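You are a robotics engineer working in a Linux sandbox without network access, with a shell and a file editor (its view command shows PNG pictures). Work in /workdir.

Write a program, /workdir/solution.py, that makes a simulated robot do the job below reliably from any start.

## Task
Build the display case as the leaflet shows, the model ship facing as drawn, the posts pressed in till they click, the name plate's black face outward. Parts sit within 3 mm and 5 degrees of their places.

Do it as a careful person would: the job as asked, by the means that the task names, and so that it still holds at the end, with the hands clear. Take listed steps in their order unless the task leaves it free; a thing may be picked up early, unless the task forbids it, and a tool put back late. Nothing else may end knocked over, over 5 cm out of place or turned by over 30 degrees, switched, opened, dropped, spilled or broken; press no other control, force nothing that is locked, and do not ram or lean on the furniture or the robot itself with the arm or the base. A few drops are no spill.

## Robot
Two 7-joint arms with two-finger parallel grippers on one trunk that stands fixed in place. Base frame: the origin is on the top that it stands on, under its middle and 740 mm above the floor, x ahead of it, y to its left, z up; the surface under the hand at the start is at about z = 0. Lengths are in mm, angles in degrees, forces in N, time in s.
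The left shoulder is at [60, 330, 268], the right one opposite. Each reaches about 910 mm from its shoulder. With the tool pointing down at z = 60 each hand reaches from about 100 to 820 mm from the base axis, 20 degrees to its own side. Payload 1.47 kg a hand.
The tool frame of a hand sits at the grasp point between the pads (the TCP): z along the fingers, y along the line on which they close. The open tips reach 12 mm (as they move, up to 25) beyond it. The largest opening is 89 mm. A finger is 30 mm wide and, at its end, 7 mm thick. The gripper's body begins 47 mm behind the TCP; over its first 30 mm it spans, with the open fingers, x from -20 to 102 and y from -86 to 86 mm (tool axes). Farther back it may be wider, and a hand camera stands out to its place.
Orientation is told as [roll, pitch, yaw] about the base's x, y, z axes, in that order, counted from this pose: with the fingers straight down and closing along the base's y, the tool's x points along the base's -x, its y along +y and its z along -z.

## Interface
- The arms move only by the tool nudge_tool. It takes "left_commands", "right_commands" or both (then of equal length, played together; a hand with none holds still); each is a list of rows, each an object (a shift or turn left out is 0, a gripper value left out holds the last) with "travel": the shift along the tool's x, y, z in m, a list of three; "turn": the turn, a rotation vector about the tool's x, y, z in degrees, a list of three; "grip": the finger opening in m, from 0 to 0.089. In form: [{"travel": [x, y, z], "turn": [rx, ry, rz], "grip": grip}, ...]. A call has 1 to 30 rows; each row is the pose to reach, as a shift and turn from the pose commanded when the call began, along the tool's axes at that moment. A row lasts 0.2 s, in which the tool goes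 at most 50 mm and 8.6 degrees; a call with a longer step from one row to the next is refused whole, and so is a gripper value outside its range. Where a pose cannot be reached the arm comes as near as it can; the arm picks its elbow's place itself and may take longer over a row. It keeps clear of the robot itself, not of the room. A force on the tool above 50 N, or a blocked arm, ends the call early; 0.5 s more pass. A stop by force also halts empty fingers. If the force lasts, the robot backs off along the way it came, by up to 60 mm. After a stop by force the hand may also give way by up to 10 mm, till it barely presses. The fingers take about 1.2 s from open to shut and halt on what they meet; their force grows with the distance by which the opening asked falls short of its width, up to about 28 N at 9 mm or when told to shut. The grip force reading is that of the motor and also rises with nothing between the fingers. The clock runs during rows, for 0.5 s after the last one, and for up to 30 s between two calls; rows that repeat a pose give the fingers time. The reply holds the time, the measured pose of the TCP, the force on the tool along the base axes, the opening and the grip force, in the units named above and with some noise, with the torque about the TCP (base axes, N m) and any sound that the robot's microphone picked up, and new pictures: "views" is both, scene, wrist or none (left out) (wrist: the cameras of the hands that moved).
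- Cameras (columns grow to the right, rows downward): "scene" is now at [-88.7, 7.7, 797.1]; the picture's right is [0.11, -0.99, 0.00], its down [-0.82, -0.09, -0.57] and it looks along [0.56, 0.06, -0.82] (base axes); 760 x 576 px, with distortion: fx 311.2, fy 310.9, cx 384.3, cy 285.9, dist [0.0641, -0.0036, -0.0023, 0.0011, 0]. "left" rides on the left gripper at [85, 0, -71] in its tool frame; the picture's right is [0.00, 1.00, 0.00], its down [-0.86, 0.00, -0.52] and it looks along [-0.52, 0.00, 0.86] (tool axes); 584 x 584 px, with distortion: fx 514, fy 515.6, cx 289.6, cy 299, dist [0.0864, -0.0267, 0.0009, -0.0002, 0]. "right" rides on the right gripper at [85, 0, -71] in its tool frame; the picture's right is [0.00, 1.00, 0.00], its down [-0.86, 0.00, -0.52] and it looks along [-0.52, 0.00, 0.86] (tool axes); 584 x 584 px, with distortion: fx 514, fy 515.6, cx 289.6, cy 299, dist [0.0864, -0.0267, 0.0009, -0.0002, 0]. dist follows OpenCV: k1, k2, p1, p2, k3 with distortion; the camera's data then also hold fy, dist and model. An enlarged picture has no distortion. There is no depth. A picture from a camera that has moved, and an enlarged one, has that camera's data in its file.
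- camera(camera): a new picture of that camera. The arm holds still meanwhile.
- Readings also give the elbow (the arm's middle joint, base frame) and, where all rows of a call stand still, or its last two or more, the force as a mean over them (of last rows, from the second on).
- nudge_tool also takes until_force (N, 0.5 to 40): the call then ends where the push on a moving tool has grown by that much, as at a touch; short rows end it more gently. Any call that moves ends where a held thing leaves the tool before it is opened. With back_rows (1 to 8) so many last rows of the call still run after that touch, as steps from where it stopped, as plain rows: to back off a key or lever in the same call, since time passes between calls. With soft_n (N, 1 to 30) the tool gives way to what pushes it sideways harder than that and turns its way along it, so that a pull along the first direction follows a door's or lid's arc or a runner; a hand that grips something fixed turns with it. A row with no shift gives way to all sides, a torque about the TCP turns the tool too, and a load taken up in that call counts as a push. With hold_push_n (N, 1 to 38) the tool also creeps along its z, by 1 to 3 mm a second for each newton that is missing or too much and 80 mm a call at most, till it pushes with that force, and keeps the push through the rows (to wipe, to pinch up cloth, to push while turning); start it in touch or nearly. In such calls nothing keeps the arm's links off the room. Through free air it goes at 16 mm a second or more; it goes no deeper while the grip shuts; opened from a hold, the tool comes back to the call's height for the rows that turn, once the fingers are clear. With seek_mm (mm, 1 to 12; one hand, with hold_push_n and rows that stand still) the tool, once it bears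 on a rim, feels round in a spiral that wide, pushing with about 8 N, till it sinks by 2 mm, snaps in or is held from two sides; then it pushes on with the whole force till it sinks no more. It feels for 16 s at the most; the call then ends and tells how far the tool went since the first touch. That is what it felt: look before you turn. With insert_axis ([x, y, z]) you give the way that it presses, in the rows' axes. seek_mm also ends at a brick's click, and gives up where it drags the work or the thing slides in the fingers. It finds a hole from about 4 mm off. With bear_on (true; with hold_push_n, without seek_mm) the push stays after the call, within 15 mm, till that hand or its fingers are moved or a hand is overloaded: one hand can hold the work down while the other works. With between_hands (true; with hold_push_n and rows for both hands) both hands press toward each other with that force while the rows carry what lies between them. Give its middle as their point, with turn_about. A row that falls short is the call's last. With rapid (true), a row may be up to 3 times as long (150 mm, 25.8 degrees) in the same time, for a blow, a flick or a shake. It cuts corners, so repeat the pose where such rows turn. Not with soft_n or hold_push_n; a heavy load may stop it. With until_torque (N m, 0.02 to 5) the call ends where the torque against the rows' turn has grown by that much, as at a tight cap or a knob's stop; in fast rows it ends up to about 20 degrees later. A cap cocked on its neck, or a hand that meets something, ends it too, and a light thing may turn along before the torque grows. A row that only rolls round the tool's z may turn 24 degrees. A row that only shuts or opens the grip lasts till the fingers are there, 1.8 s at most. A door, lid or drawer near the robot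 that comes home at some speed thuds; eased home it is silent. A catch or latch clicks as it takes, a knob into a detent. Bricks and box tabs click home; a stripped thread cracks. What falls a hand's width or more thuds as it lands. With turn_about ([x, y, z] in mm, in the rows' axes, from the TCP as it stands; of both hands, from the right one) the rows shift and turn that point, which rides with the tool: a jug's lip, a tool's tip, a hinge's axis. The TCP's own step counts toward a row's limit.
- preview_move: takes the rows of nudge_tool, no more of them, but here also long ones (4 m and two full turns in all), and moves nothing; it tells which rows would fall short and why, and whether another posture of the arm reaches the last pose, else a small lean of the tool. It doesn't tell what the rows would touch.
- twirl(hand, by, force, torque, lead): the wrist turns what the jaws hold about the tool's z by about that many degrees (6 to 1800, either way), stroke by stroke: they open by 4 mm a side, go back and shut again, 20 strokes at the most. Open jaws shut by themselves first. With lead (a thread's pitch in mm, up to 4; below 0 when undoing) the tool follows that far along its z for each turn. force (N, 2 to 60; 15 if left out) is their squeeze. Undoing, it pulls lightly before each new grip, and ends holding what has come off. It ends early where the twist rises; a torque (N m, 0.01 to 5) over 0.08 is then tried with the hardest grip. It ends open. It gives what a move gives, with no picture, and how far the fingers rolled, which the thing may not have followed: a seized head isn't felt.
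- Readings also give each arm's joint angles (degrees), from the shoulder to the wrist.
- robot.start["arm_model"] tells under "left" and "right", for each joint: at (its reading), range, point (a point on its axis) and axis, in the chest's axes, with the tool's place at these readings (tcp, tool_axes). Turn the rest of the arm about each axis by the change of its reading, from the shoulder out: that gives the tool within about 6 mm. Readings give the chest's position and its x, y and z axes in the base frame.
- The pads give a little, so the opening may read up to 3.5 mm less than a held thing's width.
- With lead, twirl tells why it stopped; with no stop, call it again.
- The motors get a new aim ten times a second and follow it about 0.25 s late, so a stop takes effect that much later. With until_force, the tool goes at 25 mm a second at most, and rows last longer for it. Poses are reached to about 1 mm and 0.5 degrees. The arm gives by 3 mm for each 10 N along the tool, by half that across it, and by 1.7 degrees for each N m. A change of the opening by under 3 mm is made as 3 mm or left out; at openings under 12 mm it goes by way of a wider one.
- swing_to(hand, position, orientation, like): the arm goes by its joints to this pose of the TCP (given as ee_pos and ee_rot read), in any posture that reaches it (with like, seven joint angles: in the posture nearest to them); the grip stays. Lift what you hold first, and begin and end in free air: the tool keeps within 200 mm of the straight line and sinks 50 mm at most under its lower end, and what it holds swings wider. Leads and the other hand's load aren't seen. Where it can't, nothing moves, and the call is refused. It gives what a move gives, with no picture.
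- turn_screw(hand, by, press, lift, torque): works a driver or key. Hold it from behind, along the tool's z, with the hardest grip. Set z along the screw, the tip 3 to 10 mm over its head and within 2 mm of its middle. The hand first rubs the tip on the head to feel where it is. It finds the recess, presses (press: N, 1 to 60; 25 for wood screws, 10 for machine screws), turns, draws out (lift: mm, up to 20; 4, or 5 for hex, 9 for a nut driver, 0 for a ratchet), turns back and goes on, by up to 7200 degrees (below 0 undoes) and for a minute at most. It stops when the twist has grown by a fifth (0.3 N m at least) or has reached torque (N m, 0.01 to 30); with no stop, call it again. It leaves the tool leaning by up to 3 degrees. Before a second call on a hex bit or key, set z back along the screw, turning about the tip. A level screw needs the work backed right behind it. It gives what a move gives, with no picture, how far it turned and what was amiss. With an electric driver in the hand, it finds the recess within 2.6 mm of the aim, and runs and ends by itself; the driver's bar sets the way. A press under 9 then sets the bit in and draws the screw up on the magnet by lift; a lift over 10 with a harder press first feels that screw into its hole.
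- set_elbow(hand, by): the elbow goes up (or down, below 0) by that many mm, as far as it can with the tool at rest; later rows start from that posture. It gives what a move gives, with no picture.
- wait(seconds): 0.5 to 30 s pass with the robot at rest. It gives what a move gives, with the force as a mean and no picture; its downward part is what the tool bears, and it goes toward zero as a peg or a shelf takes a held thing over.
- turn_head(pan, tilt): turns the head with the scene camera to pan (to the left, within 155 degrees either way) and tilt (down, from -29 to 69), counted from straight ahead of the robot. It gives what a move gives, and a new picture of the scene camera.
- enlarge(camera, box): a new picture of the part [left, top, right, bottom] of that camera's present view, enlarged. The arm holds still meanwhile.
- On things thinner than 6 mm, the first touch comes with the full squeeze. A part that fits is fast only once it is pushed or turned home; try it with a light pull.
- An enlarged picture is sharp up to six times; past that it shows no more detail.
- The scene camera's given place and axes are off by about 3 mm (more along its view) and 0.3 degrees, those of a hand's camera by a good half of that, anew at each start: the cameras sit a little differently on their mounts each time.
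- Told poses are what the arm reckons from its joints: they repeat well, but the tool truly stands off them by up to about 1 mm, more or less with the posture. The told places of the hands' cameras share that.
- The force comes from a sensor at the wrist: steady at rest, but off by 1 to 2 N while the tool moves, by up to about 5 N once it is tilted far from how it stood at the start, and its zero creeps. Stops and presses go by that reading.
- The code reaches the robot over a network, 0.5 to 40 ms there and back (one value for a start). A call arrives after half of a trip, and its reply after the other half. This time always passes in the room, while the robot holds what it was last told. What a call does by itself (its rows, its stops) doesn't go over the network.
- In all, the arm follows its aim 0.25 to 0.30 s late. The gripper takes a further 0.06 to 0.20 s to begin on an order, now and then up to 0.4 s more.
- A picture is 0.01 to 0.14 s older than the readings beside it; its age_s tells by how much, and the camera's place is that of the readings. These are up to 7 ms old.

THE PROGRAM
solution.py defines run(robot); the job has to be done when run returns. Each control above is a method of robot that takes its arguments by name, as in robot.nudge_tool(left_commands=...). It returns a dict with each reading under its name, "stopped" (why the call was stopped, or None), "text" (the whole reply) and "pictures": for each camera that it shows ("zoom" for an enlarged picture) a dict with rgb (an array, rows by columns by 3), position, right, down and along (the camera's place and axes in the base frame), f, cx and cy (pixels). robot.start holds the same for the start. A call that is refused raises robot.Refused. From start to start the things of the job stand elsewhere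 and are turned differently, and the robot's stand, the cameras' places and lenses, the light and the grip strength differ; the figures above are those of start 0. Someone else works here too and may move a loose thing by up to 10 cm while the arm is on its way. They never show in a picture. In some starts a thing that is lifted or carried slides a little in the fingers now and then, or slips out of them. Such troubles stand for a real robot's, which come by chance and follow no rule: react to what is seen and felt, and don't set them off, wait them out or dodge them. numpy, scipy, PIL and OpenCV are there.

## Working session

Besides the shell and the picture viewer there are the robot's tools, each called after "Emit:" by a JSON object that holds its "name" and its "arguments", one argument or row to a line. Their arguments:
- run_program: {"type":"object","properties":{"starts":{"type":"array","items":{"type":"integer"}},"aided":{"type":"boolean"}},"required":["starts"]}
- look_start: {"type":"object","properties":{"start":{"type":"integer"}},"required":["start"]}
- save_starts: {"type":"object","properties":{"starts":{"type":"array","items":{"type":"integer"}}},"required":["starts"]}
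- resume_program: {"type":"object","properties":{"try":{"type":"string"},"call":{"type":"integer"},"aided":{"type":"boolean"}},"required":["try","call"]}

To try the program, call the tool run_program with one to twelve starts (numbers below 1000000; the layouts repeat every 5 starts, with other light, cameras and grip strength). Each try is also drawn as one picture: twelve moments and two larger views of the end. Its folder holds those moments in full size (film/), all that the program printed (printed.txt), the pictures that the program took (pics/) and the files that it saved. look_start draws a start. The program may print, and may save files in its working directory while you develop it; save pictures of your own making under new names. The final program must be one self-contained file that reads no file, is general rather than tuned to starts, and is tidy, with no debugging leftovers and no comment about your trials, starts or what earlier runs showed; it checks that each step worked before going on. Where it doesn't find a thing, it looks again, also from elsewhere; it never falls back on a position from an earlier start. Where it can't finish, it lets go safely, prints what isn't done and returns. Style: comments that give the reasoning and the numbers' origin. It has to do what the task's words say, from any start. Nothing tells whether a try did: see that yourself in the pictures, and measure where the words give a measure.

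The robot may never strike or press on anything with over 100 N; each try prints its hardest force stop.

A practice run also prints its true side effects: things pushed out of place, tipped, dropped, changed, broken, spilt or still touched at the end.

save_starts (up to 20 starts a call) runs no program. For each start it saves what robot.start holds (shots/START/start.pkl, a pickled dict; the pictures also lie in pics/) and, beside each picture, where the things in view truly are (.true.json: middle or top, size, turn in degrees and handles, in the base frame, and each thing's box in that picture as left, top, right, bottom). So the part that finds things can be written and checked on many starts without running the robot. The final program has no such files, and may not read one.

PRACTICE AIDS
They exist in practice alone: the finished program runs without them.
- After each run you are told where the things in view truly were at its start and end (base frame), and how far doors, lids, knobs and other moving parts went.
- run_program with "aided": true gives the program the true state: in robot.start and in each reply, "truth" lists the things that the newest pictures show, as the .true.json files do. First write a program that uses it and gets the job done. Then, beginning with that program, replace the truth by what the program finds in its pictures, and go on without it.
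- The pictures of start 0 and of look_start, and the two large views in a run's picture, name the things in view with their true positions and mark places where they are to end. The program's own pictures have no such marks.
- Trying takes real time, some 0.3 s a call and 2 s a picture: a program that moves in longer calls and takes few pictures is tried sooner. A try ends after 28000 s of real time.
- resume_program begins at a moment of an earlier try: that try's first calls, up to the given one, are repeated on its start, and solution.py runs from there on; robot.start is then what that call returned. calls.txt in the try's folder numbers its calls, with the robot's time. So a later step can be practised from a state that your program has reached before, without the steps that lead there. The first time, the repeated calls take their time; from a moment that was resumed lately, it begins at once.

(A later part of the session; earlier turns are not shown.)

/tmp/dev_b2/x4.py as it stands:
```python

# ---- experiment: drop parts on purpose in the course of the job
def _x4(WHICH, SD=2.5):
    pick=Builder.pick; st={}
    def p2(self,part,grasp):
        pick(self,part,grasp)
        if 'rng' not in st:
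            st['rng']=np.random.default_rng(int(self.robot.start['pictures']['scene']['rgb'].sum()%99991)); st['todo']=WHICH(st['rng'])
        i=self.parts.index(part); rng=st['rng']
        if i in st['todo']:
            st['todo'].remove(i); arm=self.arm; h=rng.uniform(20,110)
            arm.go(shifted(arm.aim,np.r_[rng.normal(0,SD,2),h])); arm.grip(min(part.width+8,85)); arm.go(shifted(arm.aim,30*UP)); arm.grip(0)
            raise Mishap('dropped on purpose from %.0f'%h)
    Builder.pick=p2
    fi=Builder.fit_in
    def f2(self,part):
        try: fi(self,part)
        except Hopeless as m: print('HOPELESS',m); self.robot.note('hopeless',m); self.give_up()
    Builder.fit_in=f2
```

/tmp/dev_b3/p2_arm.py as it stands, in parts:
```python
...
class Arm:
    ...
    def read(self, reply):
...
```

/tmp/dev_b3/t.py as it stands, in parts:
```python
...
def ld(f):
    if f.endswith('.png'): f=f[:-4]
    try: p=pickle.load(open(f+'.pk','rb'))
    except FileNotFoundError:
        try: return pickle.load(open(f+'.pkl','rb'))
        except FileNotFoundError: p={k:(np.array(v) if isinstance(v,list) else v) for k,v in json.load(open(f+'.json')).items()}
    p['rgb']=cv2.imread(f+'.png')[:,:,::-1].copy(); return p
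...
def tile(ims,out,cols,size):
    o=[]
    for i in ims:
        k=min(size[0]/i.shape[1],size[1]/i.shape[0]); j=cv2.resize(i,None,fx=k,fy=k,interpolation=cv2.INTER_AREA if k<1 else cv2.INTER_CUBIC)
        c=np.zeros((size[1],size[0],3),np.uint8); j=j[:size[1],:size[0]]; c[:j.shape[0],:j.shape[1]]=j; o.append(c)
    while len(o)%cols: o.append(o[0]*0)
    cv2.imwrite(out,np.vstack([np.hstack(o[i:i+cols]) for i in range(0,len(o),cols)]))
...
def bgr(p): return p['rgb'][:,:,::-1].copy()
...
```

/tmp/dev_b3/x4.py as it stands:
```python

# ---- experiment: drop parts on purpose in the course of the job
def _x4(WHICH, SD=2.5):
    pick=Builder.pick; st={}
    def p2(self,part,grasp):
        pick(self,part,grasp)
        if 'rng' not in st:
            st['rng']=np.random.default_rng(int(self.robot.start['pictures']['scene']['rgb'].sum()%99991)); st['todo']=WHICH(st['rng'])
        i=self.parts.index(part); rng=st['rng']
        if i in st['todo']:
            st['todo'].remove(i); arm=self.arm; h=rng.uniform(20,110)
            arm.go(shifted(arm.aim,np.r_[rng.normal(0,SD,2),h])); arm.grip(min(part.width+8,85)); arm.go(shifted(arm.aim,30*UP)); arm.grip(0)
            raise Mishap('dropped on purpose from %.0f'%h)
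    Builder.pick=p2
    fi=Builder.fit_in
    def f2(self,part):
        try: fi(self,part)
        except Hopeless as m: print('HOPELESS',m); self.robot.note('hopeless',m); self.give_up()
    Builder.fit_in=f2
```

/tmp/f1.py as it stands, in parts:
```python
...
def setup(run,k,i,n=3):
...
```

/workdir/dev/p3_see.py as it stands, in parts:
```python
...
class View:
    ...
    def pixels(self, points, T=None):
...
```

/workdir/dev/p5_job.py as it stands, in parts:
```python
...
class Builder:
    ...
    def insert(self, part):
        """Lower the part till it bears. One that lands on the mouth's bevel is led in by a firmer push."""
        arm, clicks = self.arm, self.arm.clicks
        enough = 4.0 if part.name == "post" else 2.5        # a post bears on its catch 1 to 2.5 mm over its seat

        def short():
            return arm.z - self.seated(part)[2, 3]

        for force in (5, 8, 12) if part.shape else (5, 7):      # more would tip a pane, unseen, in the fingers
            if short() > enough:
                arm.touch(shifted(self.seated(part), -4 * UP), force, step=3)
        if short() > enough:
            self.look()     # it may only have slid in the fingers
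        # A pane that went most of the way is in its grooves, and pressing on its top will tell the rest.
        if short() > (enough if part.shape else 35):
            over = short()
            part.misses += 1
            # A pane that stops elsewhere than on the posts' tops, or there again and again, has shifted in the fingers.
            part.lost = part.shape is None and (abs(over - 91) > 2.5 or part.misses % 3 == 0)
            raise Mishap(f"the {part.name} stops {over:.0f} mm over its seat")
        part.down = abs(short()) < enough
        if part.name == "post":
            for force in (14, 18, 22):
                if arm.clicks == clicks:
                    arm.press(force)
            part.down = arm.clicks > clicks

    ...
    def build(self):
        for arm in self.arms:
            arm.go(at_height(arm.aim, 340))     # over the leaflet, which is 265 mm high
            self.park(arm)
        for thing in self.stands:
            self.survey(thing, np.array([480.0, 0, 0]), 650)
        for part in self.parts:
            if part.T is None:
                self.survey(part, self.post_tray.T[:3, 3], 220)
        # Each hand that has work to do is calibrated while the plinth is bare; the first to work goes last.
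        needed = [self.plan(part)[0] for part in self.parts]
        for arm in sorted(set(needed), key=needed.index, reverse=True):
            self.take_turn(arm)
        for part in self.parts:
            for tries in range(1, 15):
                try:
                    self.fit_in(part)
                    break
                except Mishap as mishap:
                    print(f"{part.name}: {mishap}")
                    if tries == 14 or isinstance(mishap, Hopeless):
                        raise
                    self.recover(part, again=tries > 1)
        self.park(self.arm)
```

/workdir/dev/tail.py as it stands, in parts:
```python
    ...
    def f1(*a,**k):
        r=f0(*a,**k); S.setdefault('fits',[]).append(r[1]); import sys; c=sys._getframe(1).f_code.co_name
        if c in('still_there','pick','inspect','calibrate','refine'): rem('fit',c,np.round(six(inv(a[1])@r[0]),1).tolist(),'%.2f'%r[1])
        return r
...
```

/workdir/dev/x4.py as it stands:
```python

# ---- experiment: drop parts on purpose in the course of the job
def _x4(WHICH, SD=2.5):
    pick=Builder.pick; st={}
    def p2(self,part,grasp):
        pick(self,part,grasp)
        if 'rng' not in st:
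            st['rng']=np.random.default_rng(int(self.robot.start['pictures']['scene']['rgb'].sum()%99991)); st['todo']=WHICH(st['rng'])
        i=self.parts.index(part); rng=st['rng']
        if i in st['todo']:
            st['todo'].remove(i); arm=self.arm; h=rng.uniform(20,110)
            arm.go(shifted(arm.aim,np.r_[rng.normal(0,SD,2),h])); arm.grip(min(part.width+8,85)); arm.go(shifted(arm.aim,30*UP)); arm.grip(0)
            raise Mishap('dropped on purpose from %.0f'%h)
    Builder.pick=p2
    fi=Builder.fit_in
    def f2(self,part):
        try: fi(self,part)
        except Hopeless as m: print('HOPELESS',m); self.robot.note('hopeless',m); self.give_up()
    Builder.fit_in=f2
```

View /tmp/a.png

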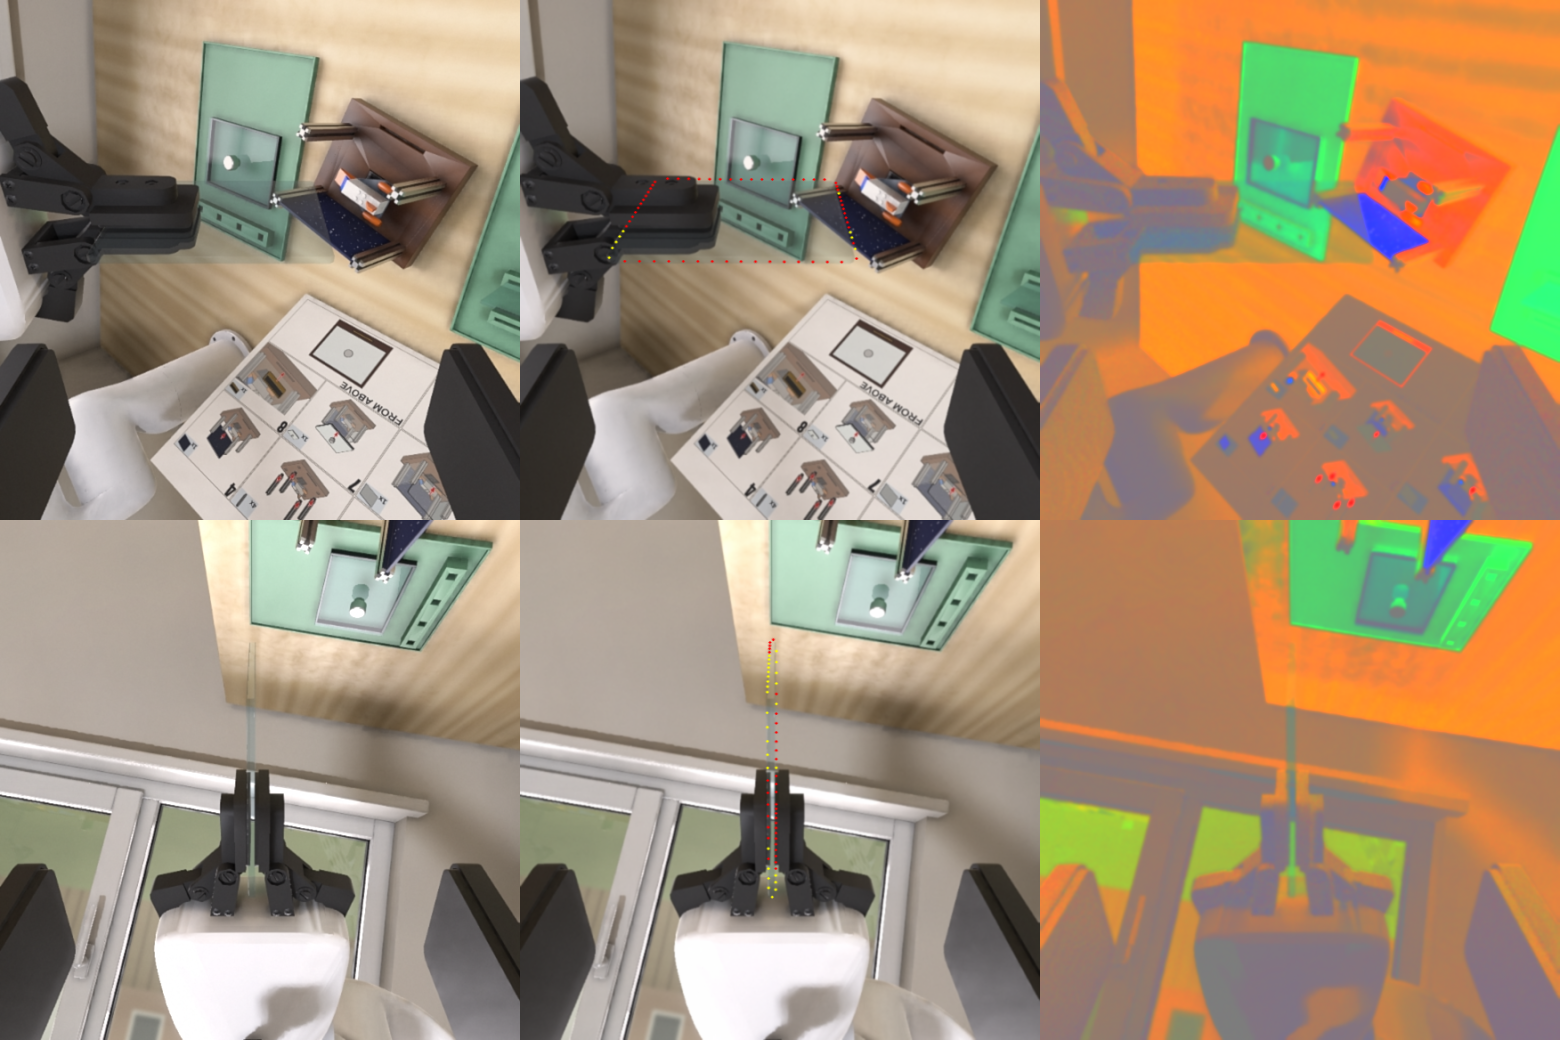

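```bash
cd /workdir; sed -i 's/part.misses % 3 == 0)/part.misses % 5 == 0)/; s/for tries in range(1, 15):/for tries in range(1, 17):/; s/if tries == 14 or/if tries == 16 or/' dev/p5_job.py; dev/mk; cat dev/x4.py >> solution.py; echo '_x4(lambda r: [5,6+r.integers(2),8,10],1)' >> solution.py
```

```text
(no output)
```

Emit:
{"name": "run_program", "arguments": {
  "starts": [0,1,2,3],
  "aided": true
}}

```text
start 0: the program ran to its end; ended at 955 s after 535 calls; force stops 0; side effects: none; picture: runs/028_start0/film.png
truly, at the start (base frame, mm): plinth middle [438.0, 8.0, 11.0], turned 95.0 degrees; star backdrop middle [359.0, -219.0, 53.0], turned 93.0 degrees; wide pane middle [402.0, -217.0, 53.0], turned 93.0 degrees; narrow pane middle [445.0, -214.0, 53.0], turned 93.0 degrees; narrow pane middle [488.0, -212.0, 53.0], turned 93.0 degrees; name plate middle [531.0, -210.0, 20.0], turned 93.0 degrees; model ship middle [546.0, 260.0, 35.0], turned 87.0 degrees; case lid middle [438.0, 265.0, 20.0], turned 87.0 degrees; corner post middle [338.0, 199.0, 60.0], turned 87.0 degrees; corner post middle [340.0, 247.0, 60.0], turned 87.0 degrees; corner post middle [343.0, 295.0, 60.0], turned 87.0 degrees; corner post middle [346.0, 343.0, 60.0], turned 87.0 degrees; pane tray middle [444.0, -214.0, 11.0], turned 93.0 degrees; post tray middle [454.0, 264.0, 10.0], turned 87.0 degrees; display case leaflet middle [188.0, 60.0, 133.0], turned 90.0 degrees
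truly, at the end (base frame, mm): plinth middle [439.0, 8.0, 11.0], turned 95.0 degrees; star backdrop middle [390.0, 3.0, 67.0], turned 95.0 degrees; wide pane middle [473.0, 11.0, 67.0], turned 95.0 degrees; narrow pane middle [437.0, -55.0, 67.0], turned 5.0 degrees; name plate middle [494.0, 13.0, 26.0], turned 95.0 degrees; model ship middle [432.0, 8.0, 46.0], turned 95.0 degrees; case lid middle [432.0, 7.0, 122.0], turned 95.0 degrees; corner post middle [395.0, -58.0, 62.0], turned 5.0 degrees; corner post middle [384.0, 65.0, 62.0], turned 95.0 degrees; corner post middle [479.0, -51.0, 62.0], turned 5.0 degrees; corner post middle [468.0, 72.0, 62.0], turned 95.0 degrees; post tray middle [454.0, 264.0, 10.0], turned 87.0 degrees; pane tray middle [444.0, -214.0, 11.0], turned 93.0 degrees
star backdrop: dropped on purpose from 21
narrow pane: dropped on purpose from 71
wide pane: dropped on purpose from 109
name plate: dropped on purpose from 38

start 1: the program ran to its end; ended at 981 s after 564 calls; force stops 0; side effects: none; picture: runs/028_start1/film.png
truly, at the start (base frame, mm): plinth middle [480.0, 190.0, 11.0], turned 42.0 degrees; star backdrop middle [194.0, 50.0, 53.0], turned 56.0 degrees; wide pane middle [230.0, 26.0, 53.0], turned 56.0 degrees; narrow pane middle [265.0, 2.0, 53.0], turned 56.0 degrees; narrow pane middle [301.0, -22.0, 53.0], turned 56.0 degrees; name plate middle [337.0, -46.0, 20.0], turned 56.0 degrees; model ship middle [699.0, 301.0, 35.0], turned 48.0 degrees; case lid middle [619.0, 373.0, 20.0], turned 48.0 degrees; corner post middle [499.0, 384.0, 60.0], turned 48.0 degrees; corner post middle [531.0, 420.0, 60.0], turned 48.0 degrees; corner post middle [564.0, 456.0, 60.0], turned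 48.0 degrees; corner post middle [596.0, 491.0, 60.0], turned 48.0 degrees; display case leaflet middle [322.0, 489.0, 133.0], turned 55.0 degrees; pane tray middle [265.0, 2.0, 11.0], turned 56.0 degrees; post tray middle [631.0, 362.0, 10.0], turned 48.0 degrees
truly, at the end (base frame, mm): plinth middle [480.0, 189.0, 11.0], turned 42.0 degrees; star backdrop middle [448.0, 226.0, 67.0], turned -138.0 degrees; wide pane middle [504.0, 163.0, 67.0], turned 42.0 degrees; narrow pane middle [522.0, 235.0, 67.0], turned 132.0 degrees; narrow pane middle [430.0, 153.0, 67.0], turned -48.0 degrees; name plate middle [518.0, 148.0, 26.0], turned 42.0 degrees; model ship middle [476.0, 195.0, 46.0], turned 42.0 degrees; case lid middle [476.0, 194.0, 122.0], turned 42.0 degrees; corner post middle [402.0, 184.0, 62.0], turned 42.0 degrees; corner post middle [494.0, 267.0, 62.0], turned 42.0 degrees; corner post middle [458.0, 122.0, 62.0], turned 42.0 degrees; corner post middle [550.0, 205.0, 62.0], turned 42.0 degrees; display case leaflet middle [322.0, 489.0, 133.0], turned 55.0 degrees; post tray middle [630.0, 362.0, 10.0], turned 48.0 degrees
star backdrop: dropped on purpose from 85
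narrow pane: the narrow pane stops 90 mm over its seat
narrow pane: dropped on purpose from 104
wide pane: dropped on purpose from 92
name plate: dropped on purpose from 32

start 2: the program ran to its end; ended at 1658 s after 627 calls; force stops 0; side effects: none; picture: runs/028_start2/film.png
truly, at the start (base frame, mm): plinth middle [447.0, 121.0, 11.0], turned 74.0 degrees; star backdrop middle [350.0, -102.0, 53.0], turned 91.0 degrees; wide pane middle [393.0, -102.0, 53.0], turned 91.0 degrees; narrow pane middle [436.0, -101.0, 53.0], turned 91.0 degrees; narrow pane middle [479.0, -101.0, 53.0], turned 91.0 degrees; name plate middle [522.0, -100.0, 20.0], turned 91.0 degrees; model ship middle [526.0, 363.0, 35.0], turned 89.0 degrees; case lid middle [418.0, 363.0, 20.0], turned 89.0 degrees; corner post middle [322.0, 340.0, 60.0], turned 89.0 degrees; corner post middle [323.0, 388.0, 60.0], turned 89.0 degrees; corner post middle [323.0, 435.0, 60.0], turned 89.0 degrees; post tray middle [434.0, 362.0, 10.0], turned 89.0 degrees; pane tray middle [435.0, -101.0, 11.0], turned 91.0 degrees; display case leaflet middle [165.0, -9.0, 133.0], turned 90.0 degrees
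truly, at the end (base frame, mm): plinth middle [447.0, 121.0, 11.0], turned 74.0 degrees; star backdrop middle [356.0, -98.0, 60.0], turned 91.0 degrees; wide pane middle [480.0, 111.0, 67.0], turned 74.0 degrees; narrow pane middle [480.0, -128.0, 50.0], turned 91.0 degrees; narrow pane middle [488.0, -102.0, 53.0], turned 91.0 degrees; name plate middle [548.0, -97.0, 7.0], turned 91.0 degrees; model ship middle [441.0, 124.0, 46.0], turned 74.0 degrees; case lid middle [441.0, 123.0, 122.0], turned 74.0 degrees; corner post middle [383.0, 75.0, 62.0], turned 74.0 degrees; corner post middle [417.0, 194.0, 62.0], turned 74.0 degrees; corner post middle [463.0, 52.0, 62.0], turned 74.0 degrees; corner post middle [498.0, 171.0, 62.0], turned 74.0 degrees; post tray middle [434.0, 362.0, 10.0], turned 89.0 degrees
star backdrop: dropped on purpose from 53
HOPELESS the star backdrop lies where the fingers cannot get hold of it
narrow pane: dropped on purpose from 104
HOPELESS the narrow pane is not to be found
narrow pane: the fingers closed to 8.0 mm, not on the narrow pane
narrow pane: the fingers closed to 8.0 mm, not on the narrow pane
narrow pane: the fingers closed to 8.0 mm, not on the narrow pane
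HOPELESS the narrow pane is not to be found
wide pane: dropped on purpose from 107
name plate: dropped on purpose from 94
HOPELESS the name plate lies where the fingers cannot get hold of it

start 3: the program ran to its end; ended at 953 s after 543 calls; force stops 0; side effects: none; picture: runs/028_start3/film.png
truly, at the start (base frame, mm): plinth middle [408.0, 36.0, 11.0], turned 96.0 degrees; star backdrop middle [361.0, -203.0, 53.0], turned 88.0 degrees; wide pane middle [404.0, -205.0, 53.0], turned 88.0 degrees; narrow pane middle [447.0, -207.0, 53.0], turned 88.0 degrees; narrow pane middle [490.0, -209.0, 53.0], turned 88.0 degrees; name plate middle [533.0, -210.0, 20.0], turned 88.0 degrees; model ship middle [546.0, 263.0, 35.0], turned 89.0 degrees; case lid middle [438.0, 263.0, 20.0], turned 89.0 degrees; corner post middle [341.0, 192.0, 60.0], turned 89.0 degrees; corner post middle [341.0, 240.0, 60.0], turned 89.0 degrees; corner post middle [342.0, 288.0, 60.0], turned 89.0 degrees; corner post middle [342.0, 336.0, 60.0], turned 89.0 degrees; post tray middle [454.0, 263.0, 10.0], turned 89.0 degrees; pane tray middle [446.0, -207.0, 11.0], turned 88.0 degrees; display case leaflet middle [178.0, 38.0, 133.0], turned 95.0 degrees
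truly, at the end (base frame, mm): plinth middle [409.0, 36.0, 11.0], turned 96.0 degrees; star backdrop middle [360.0, 32.0, 67.0], turned 96.0 degrees; wide pane middle [443.0, 40.0, 67.0], turned -84.0 degrees; narrow pane middle [395.0, 97.0, 67.0], turned 6.0 degrees; narrow pane middle [408.0, -26.0, 67.0], turned 6.0 degrees; name plate middle [464.0, 42.0, 26.0], turned 96.0 degrees; model ship middle [402.0, 37.0, 46.0], turned 96.0 degrees; case lid middle [401.0, 36.0, 122.0], turned 96.0 degrees; corner post middle [366.0, -31.0, 62.0], turned 6.0 degrees; corner post middle [353.0, 93.0, 62.0], turned 6.0 degrees; corner post middle [450.0, -22.0, 62.0], turned 6.0 degrees; corner post middle [437.0, 102.0, 62.0], turned 96.0 degrees; post tray middle [453.0, 263.0, 10.0], turned 89.0 degrees; pane tray middle [446.0, -207.0, 11.0], turned 88.0 degrees
ship: the ship is not where it was
star backdrop: dropped on purpose from 42
narrow pane: dropped on purpose from 87
wide pane: dropped on purpose from 73
name plate: dropped on purpose from 98
```

```bash
cd /workdir; W=170 dev/rs 028
```

```text
== 028_start0

DROP 21
FOUND star backdrop home mid [359.3,-217.9,52.9] z [0.0,0.0,1.0] TRUE [359.0,-219.0,53.0] tilt 0
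DROP 71
FOUND narrow pane home mid [445.3,-213.6,52.8] z [0.0,0.0,1.0] TRUE [446.0,-214.0,53.0] tilt 2
DROP 109
FOUND wide pane home mid [402.3,-215.7,52.9] z [0.0,0.0,1.0] TRUE [402.0,-216.0,53.0] tilt 0
DROP 38
FOUND name plate  mid [524.1,-209.0,16.5] z [-1.0,-0.08,0.0] TRUE [524.0,-210.0,17.0] tilt 90
PLAN 148 right lean 0 w60  at [0.0,-19.7,12.0] area 72  2 > >
== 028_start1

DROP 85
FOUND star backdrop home mid [194.6,49.7,53.3] z [0.0,0.0,1.0] TRUE [195.0,49.0,53.0] tilt 2
MISHAP the narrow pane stops 90 mm over its seat
DROP 104
FOUND narrow pane  mid [364.6,-67.5,18.8] z [-0.76,0.52,0.39] TRUE [365.0,-66.0,19.0] tilt 113
PLAN 146 right lean 8 w77  at [0.0,10.1,37.4] area 81  1 >
DROP 92
FOUND wide pane  mid [171.2,64.3,15.7] z [0.79,-0.53,0.33] TRUE [171.0,65.0,16.0] tilt 108
PLAN 427 left lean 50 w3  at [-0.0,0.0,105.1] area 260 scoop 2 > >
DROP 32
FOUND name plate home mid [336.7,-47.3,19.9] z [0.0,0.0,1.0] TRUE [336.0,-47.0,20.0] tilt 0
== 028_start2

DROP 53
FOUND star backdrop  mid [498.6,-152.5,6.4] z [0.01,-1.0,-0.0] TRUE [350.0,-97.0,60.0] tilt 7
hopeless the star backdrop lies where the fingers cannot get hold of it
MISHAP the star backdrop lies where the fingers cannot get hold of it
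DROP 104
hopeless the narrow pane is not to be found
MISHAP the narrow pane is not to be found
MISHAP the fingers closed to 8.0 mm,not on the narrow pane
MISHAP the fingers closed to 8.0 mm,not on the narrow pane
FOUND narrow pane home mid [481.3,-100.5,53.1] z [0.0,0.0,1.0] TRUE [484.0,-101.0,53.0] tilt 0
MISHAP the fingers closed to 8.0 mm,not on the narrow pane
hopeless the narrow pane is not to be found
MISHAP the narrow pane is not to be found
DROP 107
FOUND wide pane home mid [399.7,-102.5,53.1] z [0.0,0.0,1.0] TRUE [400.0,-103.0,53.0] tilt 0
DROP 94
FOUND name plate  mid [547.9,-96.4,6.5] z [-1.0,-0.02,0.0] TRUE [548.0,-97.0,7.0] tilt 90
hopeless the name plate lies where the fingers cannot get hold of it
MISHAP the name plate lies where the fingers cannot get hold of it
== 028_start3

MISHAP the ship is not where it was
DROP 42
FOUND star backdrop home mid [360.7,-203.3,53.4] z [0.0,0.0,1.0] TRUE [359.0,-203.0,53.0] tilt 3
DROP 87
FOUND narrow pane home mid [446.7,-207.0,53.2] z [0.0,0.0,1.0] TRUE [446.0,-207.0,53.0] tilt 0
DROP 73
FOUND wide pane  mid [329.4,-190.8,15.1] z [0.95,-0.11,0.3] TRUE [329.0,-191.0,15.0] tilt 107
PLAN 450 right lean 40 w3  at [45.0,0.0,105.1] area 260 scoop 2 > >
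DROP 98
FOUND name plate home mid [532.5,-210.0,19.8] z [0.0,0.0,1.0] TRUE [532.0,-211.0,20.0] tilt 0
```

```bash
cd /workdir; ps aux --sort=-%cpu | head -5 | cut -c1-200; uptime; for d in runs/027_start3[6-9] runs/028_*; do echo $d $(stat -c %y $d/log.txt | cut -c12-19) $(stat -c %y $d/film.png | cut -c12-19) $(tail -1 $d/log.txt) $(ls $d/v*.png | wc -l); done; df -h /workdir | tail -1
```

```text
USER       PID %CPU %MEM    VSZ   RSS TTY      STAT START   TIME COMMAND
root         1  0.5  0.3  68364 14096 ?        S<Ll Dec27   5:17 /process_api --firecracker-init --addr 0.0.0.0:2024 --max-ws-buffer-size 32768 --block-local-connections --log-vsock-port 5002 --contro
root     10130  0.1  0.0      0     0 ?        I    02:38   0:00 [kdamond.0]
root        43  0.0  0.0      0     0 ?        SN   Dec27   0:14 [khugepaged]
 02:39:07 up 15:40,  0 users,  load average: 0.32, 0.17, 0.10
runs/027_start36 00:10:11 00:00:00 # cpu 102 61
runs/027_start37 00:05:08 00:00:00 # cpu 65 59
runs/027_start38 00:03:49 00:00:00 # cpu 58 54
runs/027_start39 00:03:15 00:00:00 # cpu 58 53
runs/028_start0 01:28:59 00:00:00 # cpu 238 80
runs/028_start1 01:33:12 00:00:00 # cpu 231 85
runs/028_start2 02:33:58 00:00:00 # cpu 859 127
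runs/028_start3 01:27:12 00:00:00 # cpu 227 81
/dev/vda        252G  8.1G   74G  10% /
```

```bash
cd /workdir; dev/lg runs/028_start2 '^#' 200 | awk '/find star/{f=1} f' | grep -vE "settle|follow|fit " | cut -c1-190| head -70
```

```text
# find star backdrop
#  hunt 0.38 mid [425.6,-124.3,29.1] z [0.99,-0.07,-0.16]; 0.31 mid [364.6,-152.1,17.2] z [0.0,-0.99,-0.14];
#  home? [7.6,0.6,3.6,0.2,-4.2,-0.1] 0.31
#  hunt 0.63 mid [498.7,-152.5,6.6] z [0.01,-1.0,0.02]; 0.62 mid [497.6,-48.2,6.2] z [-0.01,1.0,0.02];
#  hunt 0.19 mid [411.1,68.5,34.7] z [0.98,0.05,0.18]; 0.19 mid [465.2,-64.0,21.4] z [1.0,0.01,-0.02];
#  hunt 0.28 mid [258.3,56.0,47.2] z [-0.03,0.08,1.0]; 0.17 mid [319.8,42.5,4.2] z [-0.0,-1.0,0.0];
#  hunt
#  hunt 0.37 mid [375.7,-140.2,15.3] z [0.98,0.01,-0.18]; 0.33 mid [366.0,-147.3,32.9] z [-0.98,0.02,0.2];
#  hunt 0.29 mid [365.7,-153.7,24.6] z [0.05,-1.0,-0.05]; 0.01 mid [484.6,-244.6,1.0] z [0.02,-1.0,-0.01];
#  FOUND star backdrop  mid [498.6,-152.5,6.4] z [0.01,-1.0,-0.0] TRUE [350.0,-97.0,60.0] tilt 7
# hopeless the star backdrop lies where the fingers cannot get hold of it
#  MISHAP the star backdrop lies where the fingers cannot get hold of it
# give_up
# pick narrow pane
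#  MISHAP dropped on purpose from 104
# recover narrow pane
# find narrow pane
#  hunt 0.32 mid [348.7,-78.2,60.7] z [0.0,-0.13,0.99]; 0.17 mid [402.8,-158.4,15.6] z [-0.08,-0.98,-0.21];
#  home? [-0.7,-4.6,-2.4,-7.7,0.4,-0.5] 0.07
#  hunt 0.37 mid [521.6,-155.9,6.6] z [0.01,-1.0,-0.0]; 0.37 mid [521.6,-155.9,6.9] z [0.01,-1.0,-0.0];
#  hunt 0.29 mid [490.5,92.2,68.7] z [-0.02,-0.01,1.0]; 0.23 mid [520.5,-44.3,5.9] z [-0.01,1.0,-0.04];
#  hunt 0.37 mid [441.3,85.6,30.2] z [0.3,0.93,0.23]; 0.31 mid [437.6,74.2,46.0] z [-0.3,-0.93,0.19];
#  hunt 0.34 mid [349.5,-77.9,61.6] z [-0.01,-0.11,0.99]; 0.25 mid [347.7,-157.8,5.9] z [0.01,-1.0,0.0];
#  hunt 0.25 mid [347.6,-157.8,6.2] z [0.02,-1.0,-0.06]; 0.20 mid [347.8,-158.0,8.8] z [-0.02,0.99,0.12];
#  hunt 0.28 mid [521.0,-154.9,9.6] z [0.01,-1.0,0.01]; 0.27 mid [515.8,-162.7,4.2] z [-1.0,-0.0,0.04];
# hopeless the narrow pane is not to be found
#  MISHAP the narrow pane is not to be found
# give_up
# pick narrow pane
#  MISHAP the fingers closed to 8.0 mm,not on the narrow pane
# recover narrow pane
# pick narrow pane
#  MISHAP the fingers closed to 8.0 mm,not on the narrow pane
# recover narrow pane
# find narrow pane
#  hunt 0.34 mid [520.0,-162.7,6.5] z [1.0,0.01,0.0]; 0.34 mid [526.4,-156.1,6.3] z [-0.01,1.0,-0.0];
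#  home? [-0.6,-1.4,1.8,1.1,-0.8,0.9] 0.52
#  FOUND narrow pane home mid [481.3,-100.5,53.1] z [0.0,0.0,1.0] TRUE [484.0,-101.0,53.0] tilt 0
# pick narrow pane
#  MISHAP the fingers closed to 8.0 mm,not on the narrow pane
# recover narrow pane
# find narrow pane
#  hunt 0.36 mid [528.6,-156.6,6.2] z [0.01,-1.0,0.01]; 0.34 mid [527.1,-45.3,5.1] z [-0.01,1.0,0.01];
#  home? [-2.0,-2.0,-1.8,2.3,0.4,0.2] 0.60
#  hunt 0.21 mid [527.0,-45.1,7.6] z [0.02,-1.0,0.08]; 0.19 mid [537.9,35.8,9.4] z [1.0,-0.0,-0.06];
#  hunt 0.34 mid [455.7,75.3,27.1] z [0.96,-0.28,-0.04]; 0.24 mid [443.1,65.6,46.1] z [-0.16,-0.96,0.24];
#  hunt 0.43 mid [356.0,-79.2,60.7] z [-0.0,-0.12,0.99]; 0.30 mid [355.2,-159.5,13.0] z [-0.01,0.99,0.15];
#  hunt 0.18 mid [427.4,-156.7,19.3] z [0.02,-1.0,-0.09]; 0.16 mid [411.4,-157.6,15.4] z [-0.05,-0.99,-0.11];
# hopeless the narrow pane is not to be found
#  MISHAP the narrow pane is not to be found
# give_up
# pick wide pane
#  MISHAP dropped on purpose from 107
# recover wide pane
# find wide pane
#  hunt 0.22 mid [425.9,-140.1,17.2] z [1.0,0.0,-0.01];
#  home? [-1.4,0.0,-0.1,-0.5,0.3,0.3] 0.52
#  FOUND wide pane home mid [399.7,-102.5,53.1] z [0.0,0.0,1.0] TRUE [400.0,-103.0,53.0] tilt 0
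# pick wide pane
# carry wide pane
# insert wide pane
#  short 0.5
# pick lid
# carry lid
# insert lid
#  short 0.2
# inspect lid
# pick name plate
#  MISHAP dropped on purpose from 94
# recover name plate
```

```bash
cd /workdir; cat > /tmp/v2.py <<'E'
__name__='x'; exec(open('/tmp/f1.py').read())
ims=[]
for k,i in ((0,5),(1,6)):
    R,vs,spot,tr,fs=setup('028_start2',k,i); print(tr,spot)
    for f,v in zip(fs[:3],vs):
        c=v.pixels(np.array([430,-100,50.])).astype(int); x,y=np.clip(c-170,0,584-340); ims.append(bgr(ld(f))[y:y+340,x:x+340])
tile(ims,'/tmp/a.png',3,(560,560))
E
python3 /tmp/v2.py; grep -h "narrow" runs/016_start25/printed.txt runs/016_start34/printed.txt | head
```

```text
{((350.0, -97.0, 60.0), 7)} [ 350.09 -102.07    0.  ]
{((481.0, -101.0, 53.0), 3), ((472.0, -127.0, 50.0), 10)} [434.14 -99.4    0.  ]
narrow pane: stopped in row 6 (right hand): the held thing left the tool; the commanded pose is now the measured one
narrow pane: stopped in row 1 (right hand): the held thing left the tool; the commanded pose is now the measured one
narrow pane: the fingers closed to 0.0 mm, not on the narrow pane
narrow pane: the fingers closed to 0.0 mm, not on the narrow pane
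narrow pane: the fingers closed to 0.0 mm, not on the narrow pane
narrow pane: the fingers closed to 0.0 mm, not on the narrow pane
narrow pane: the fingers closed to 0.0 mm, not on the narrow pane
narrow pane: the fingers closed to 0.0 mm, not on the narrow pane
narrow pane: the fingers closed to 0.0 mm, not on the narrow pane
narrow pane: the fingers closed to 0.0 mm, not on the narrow pane
```

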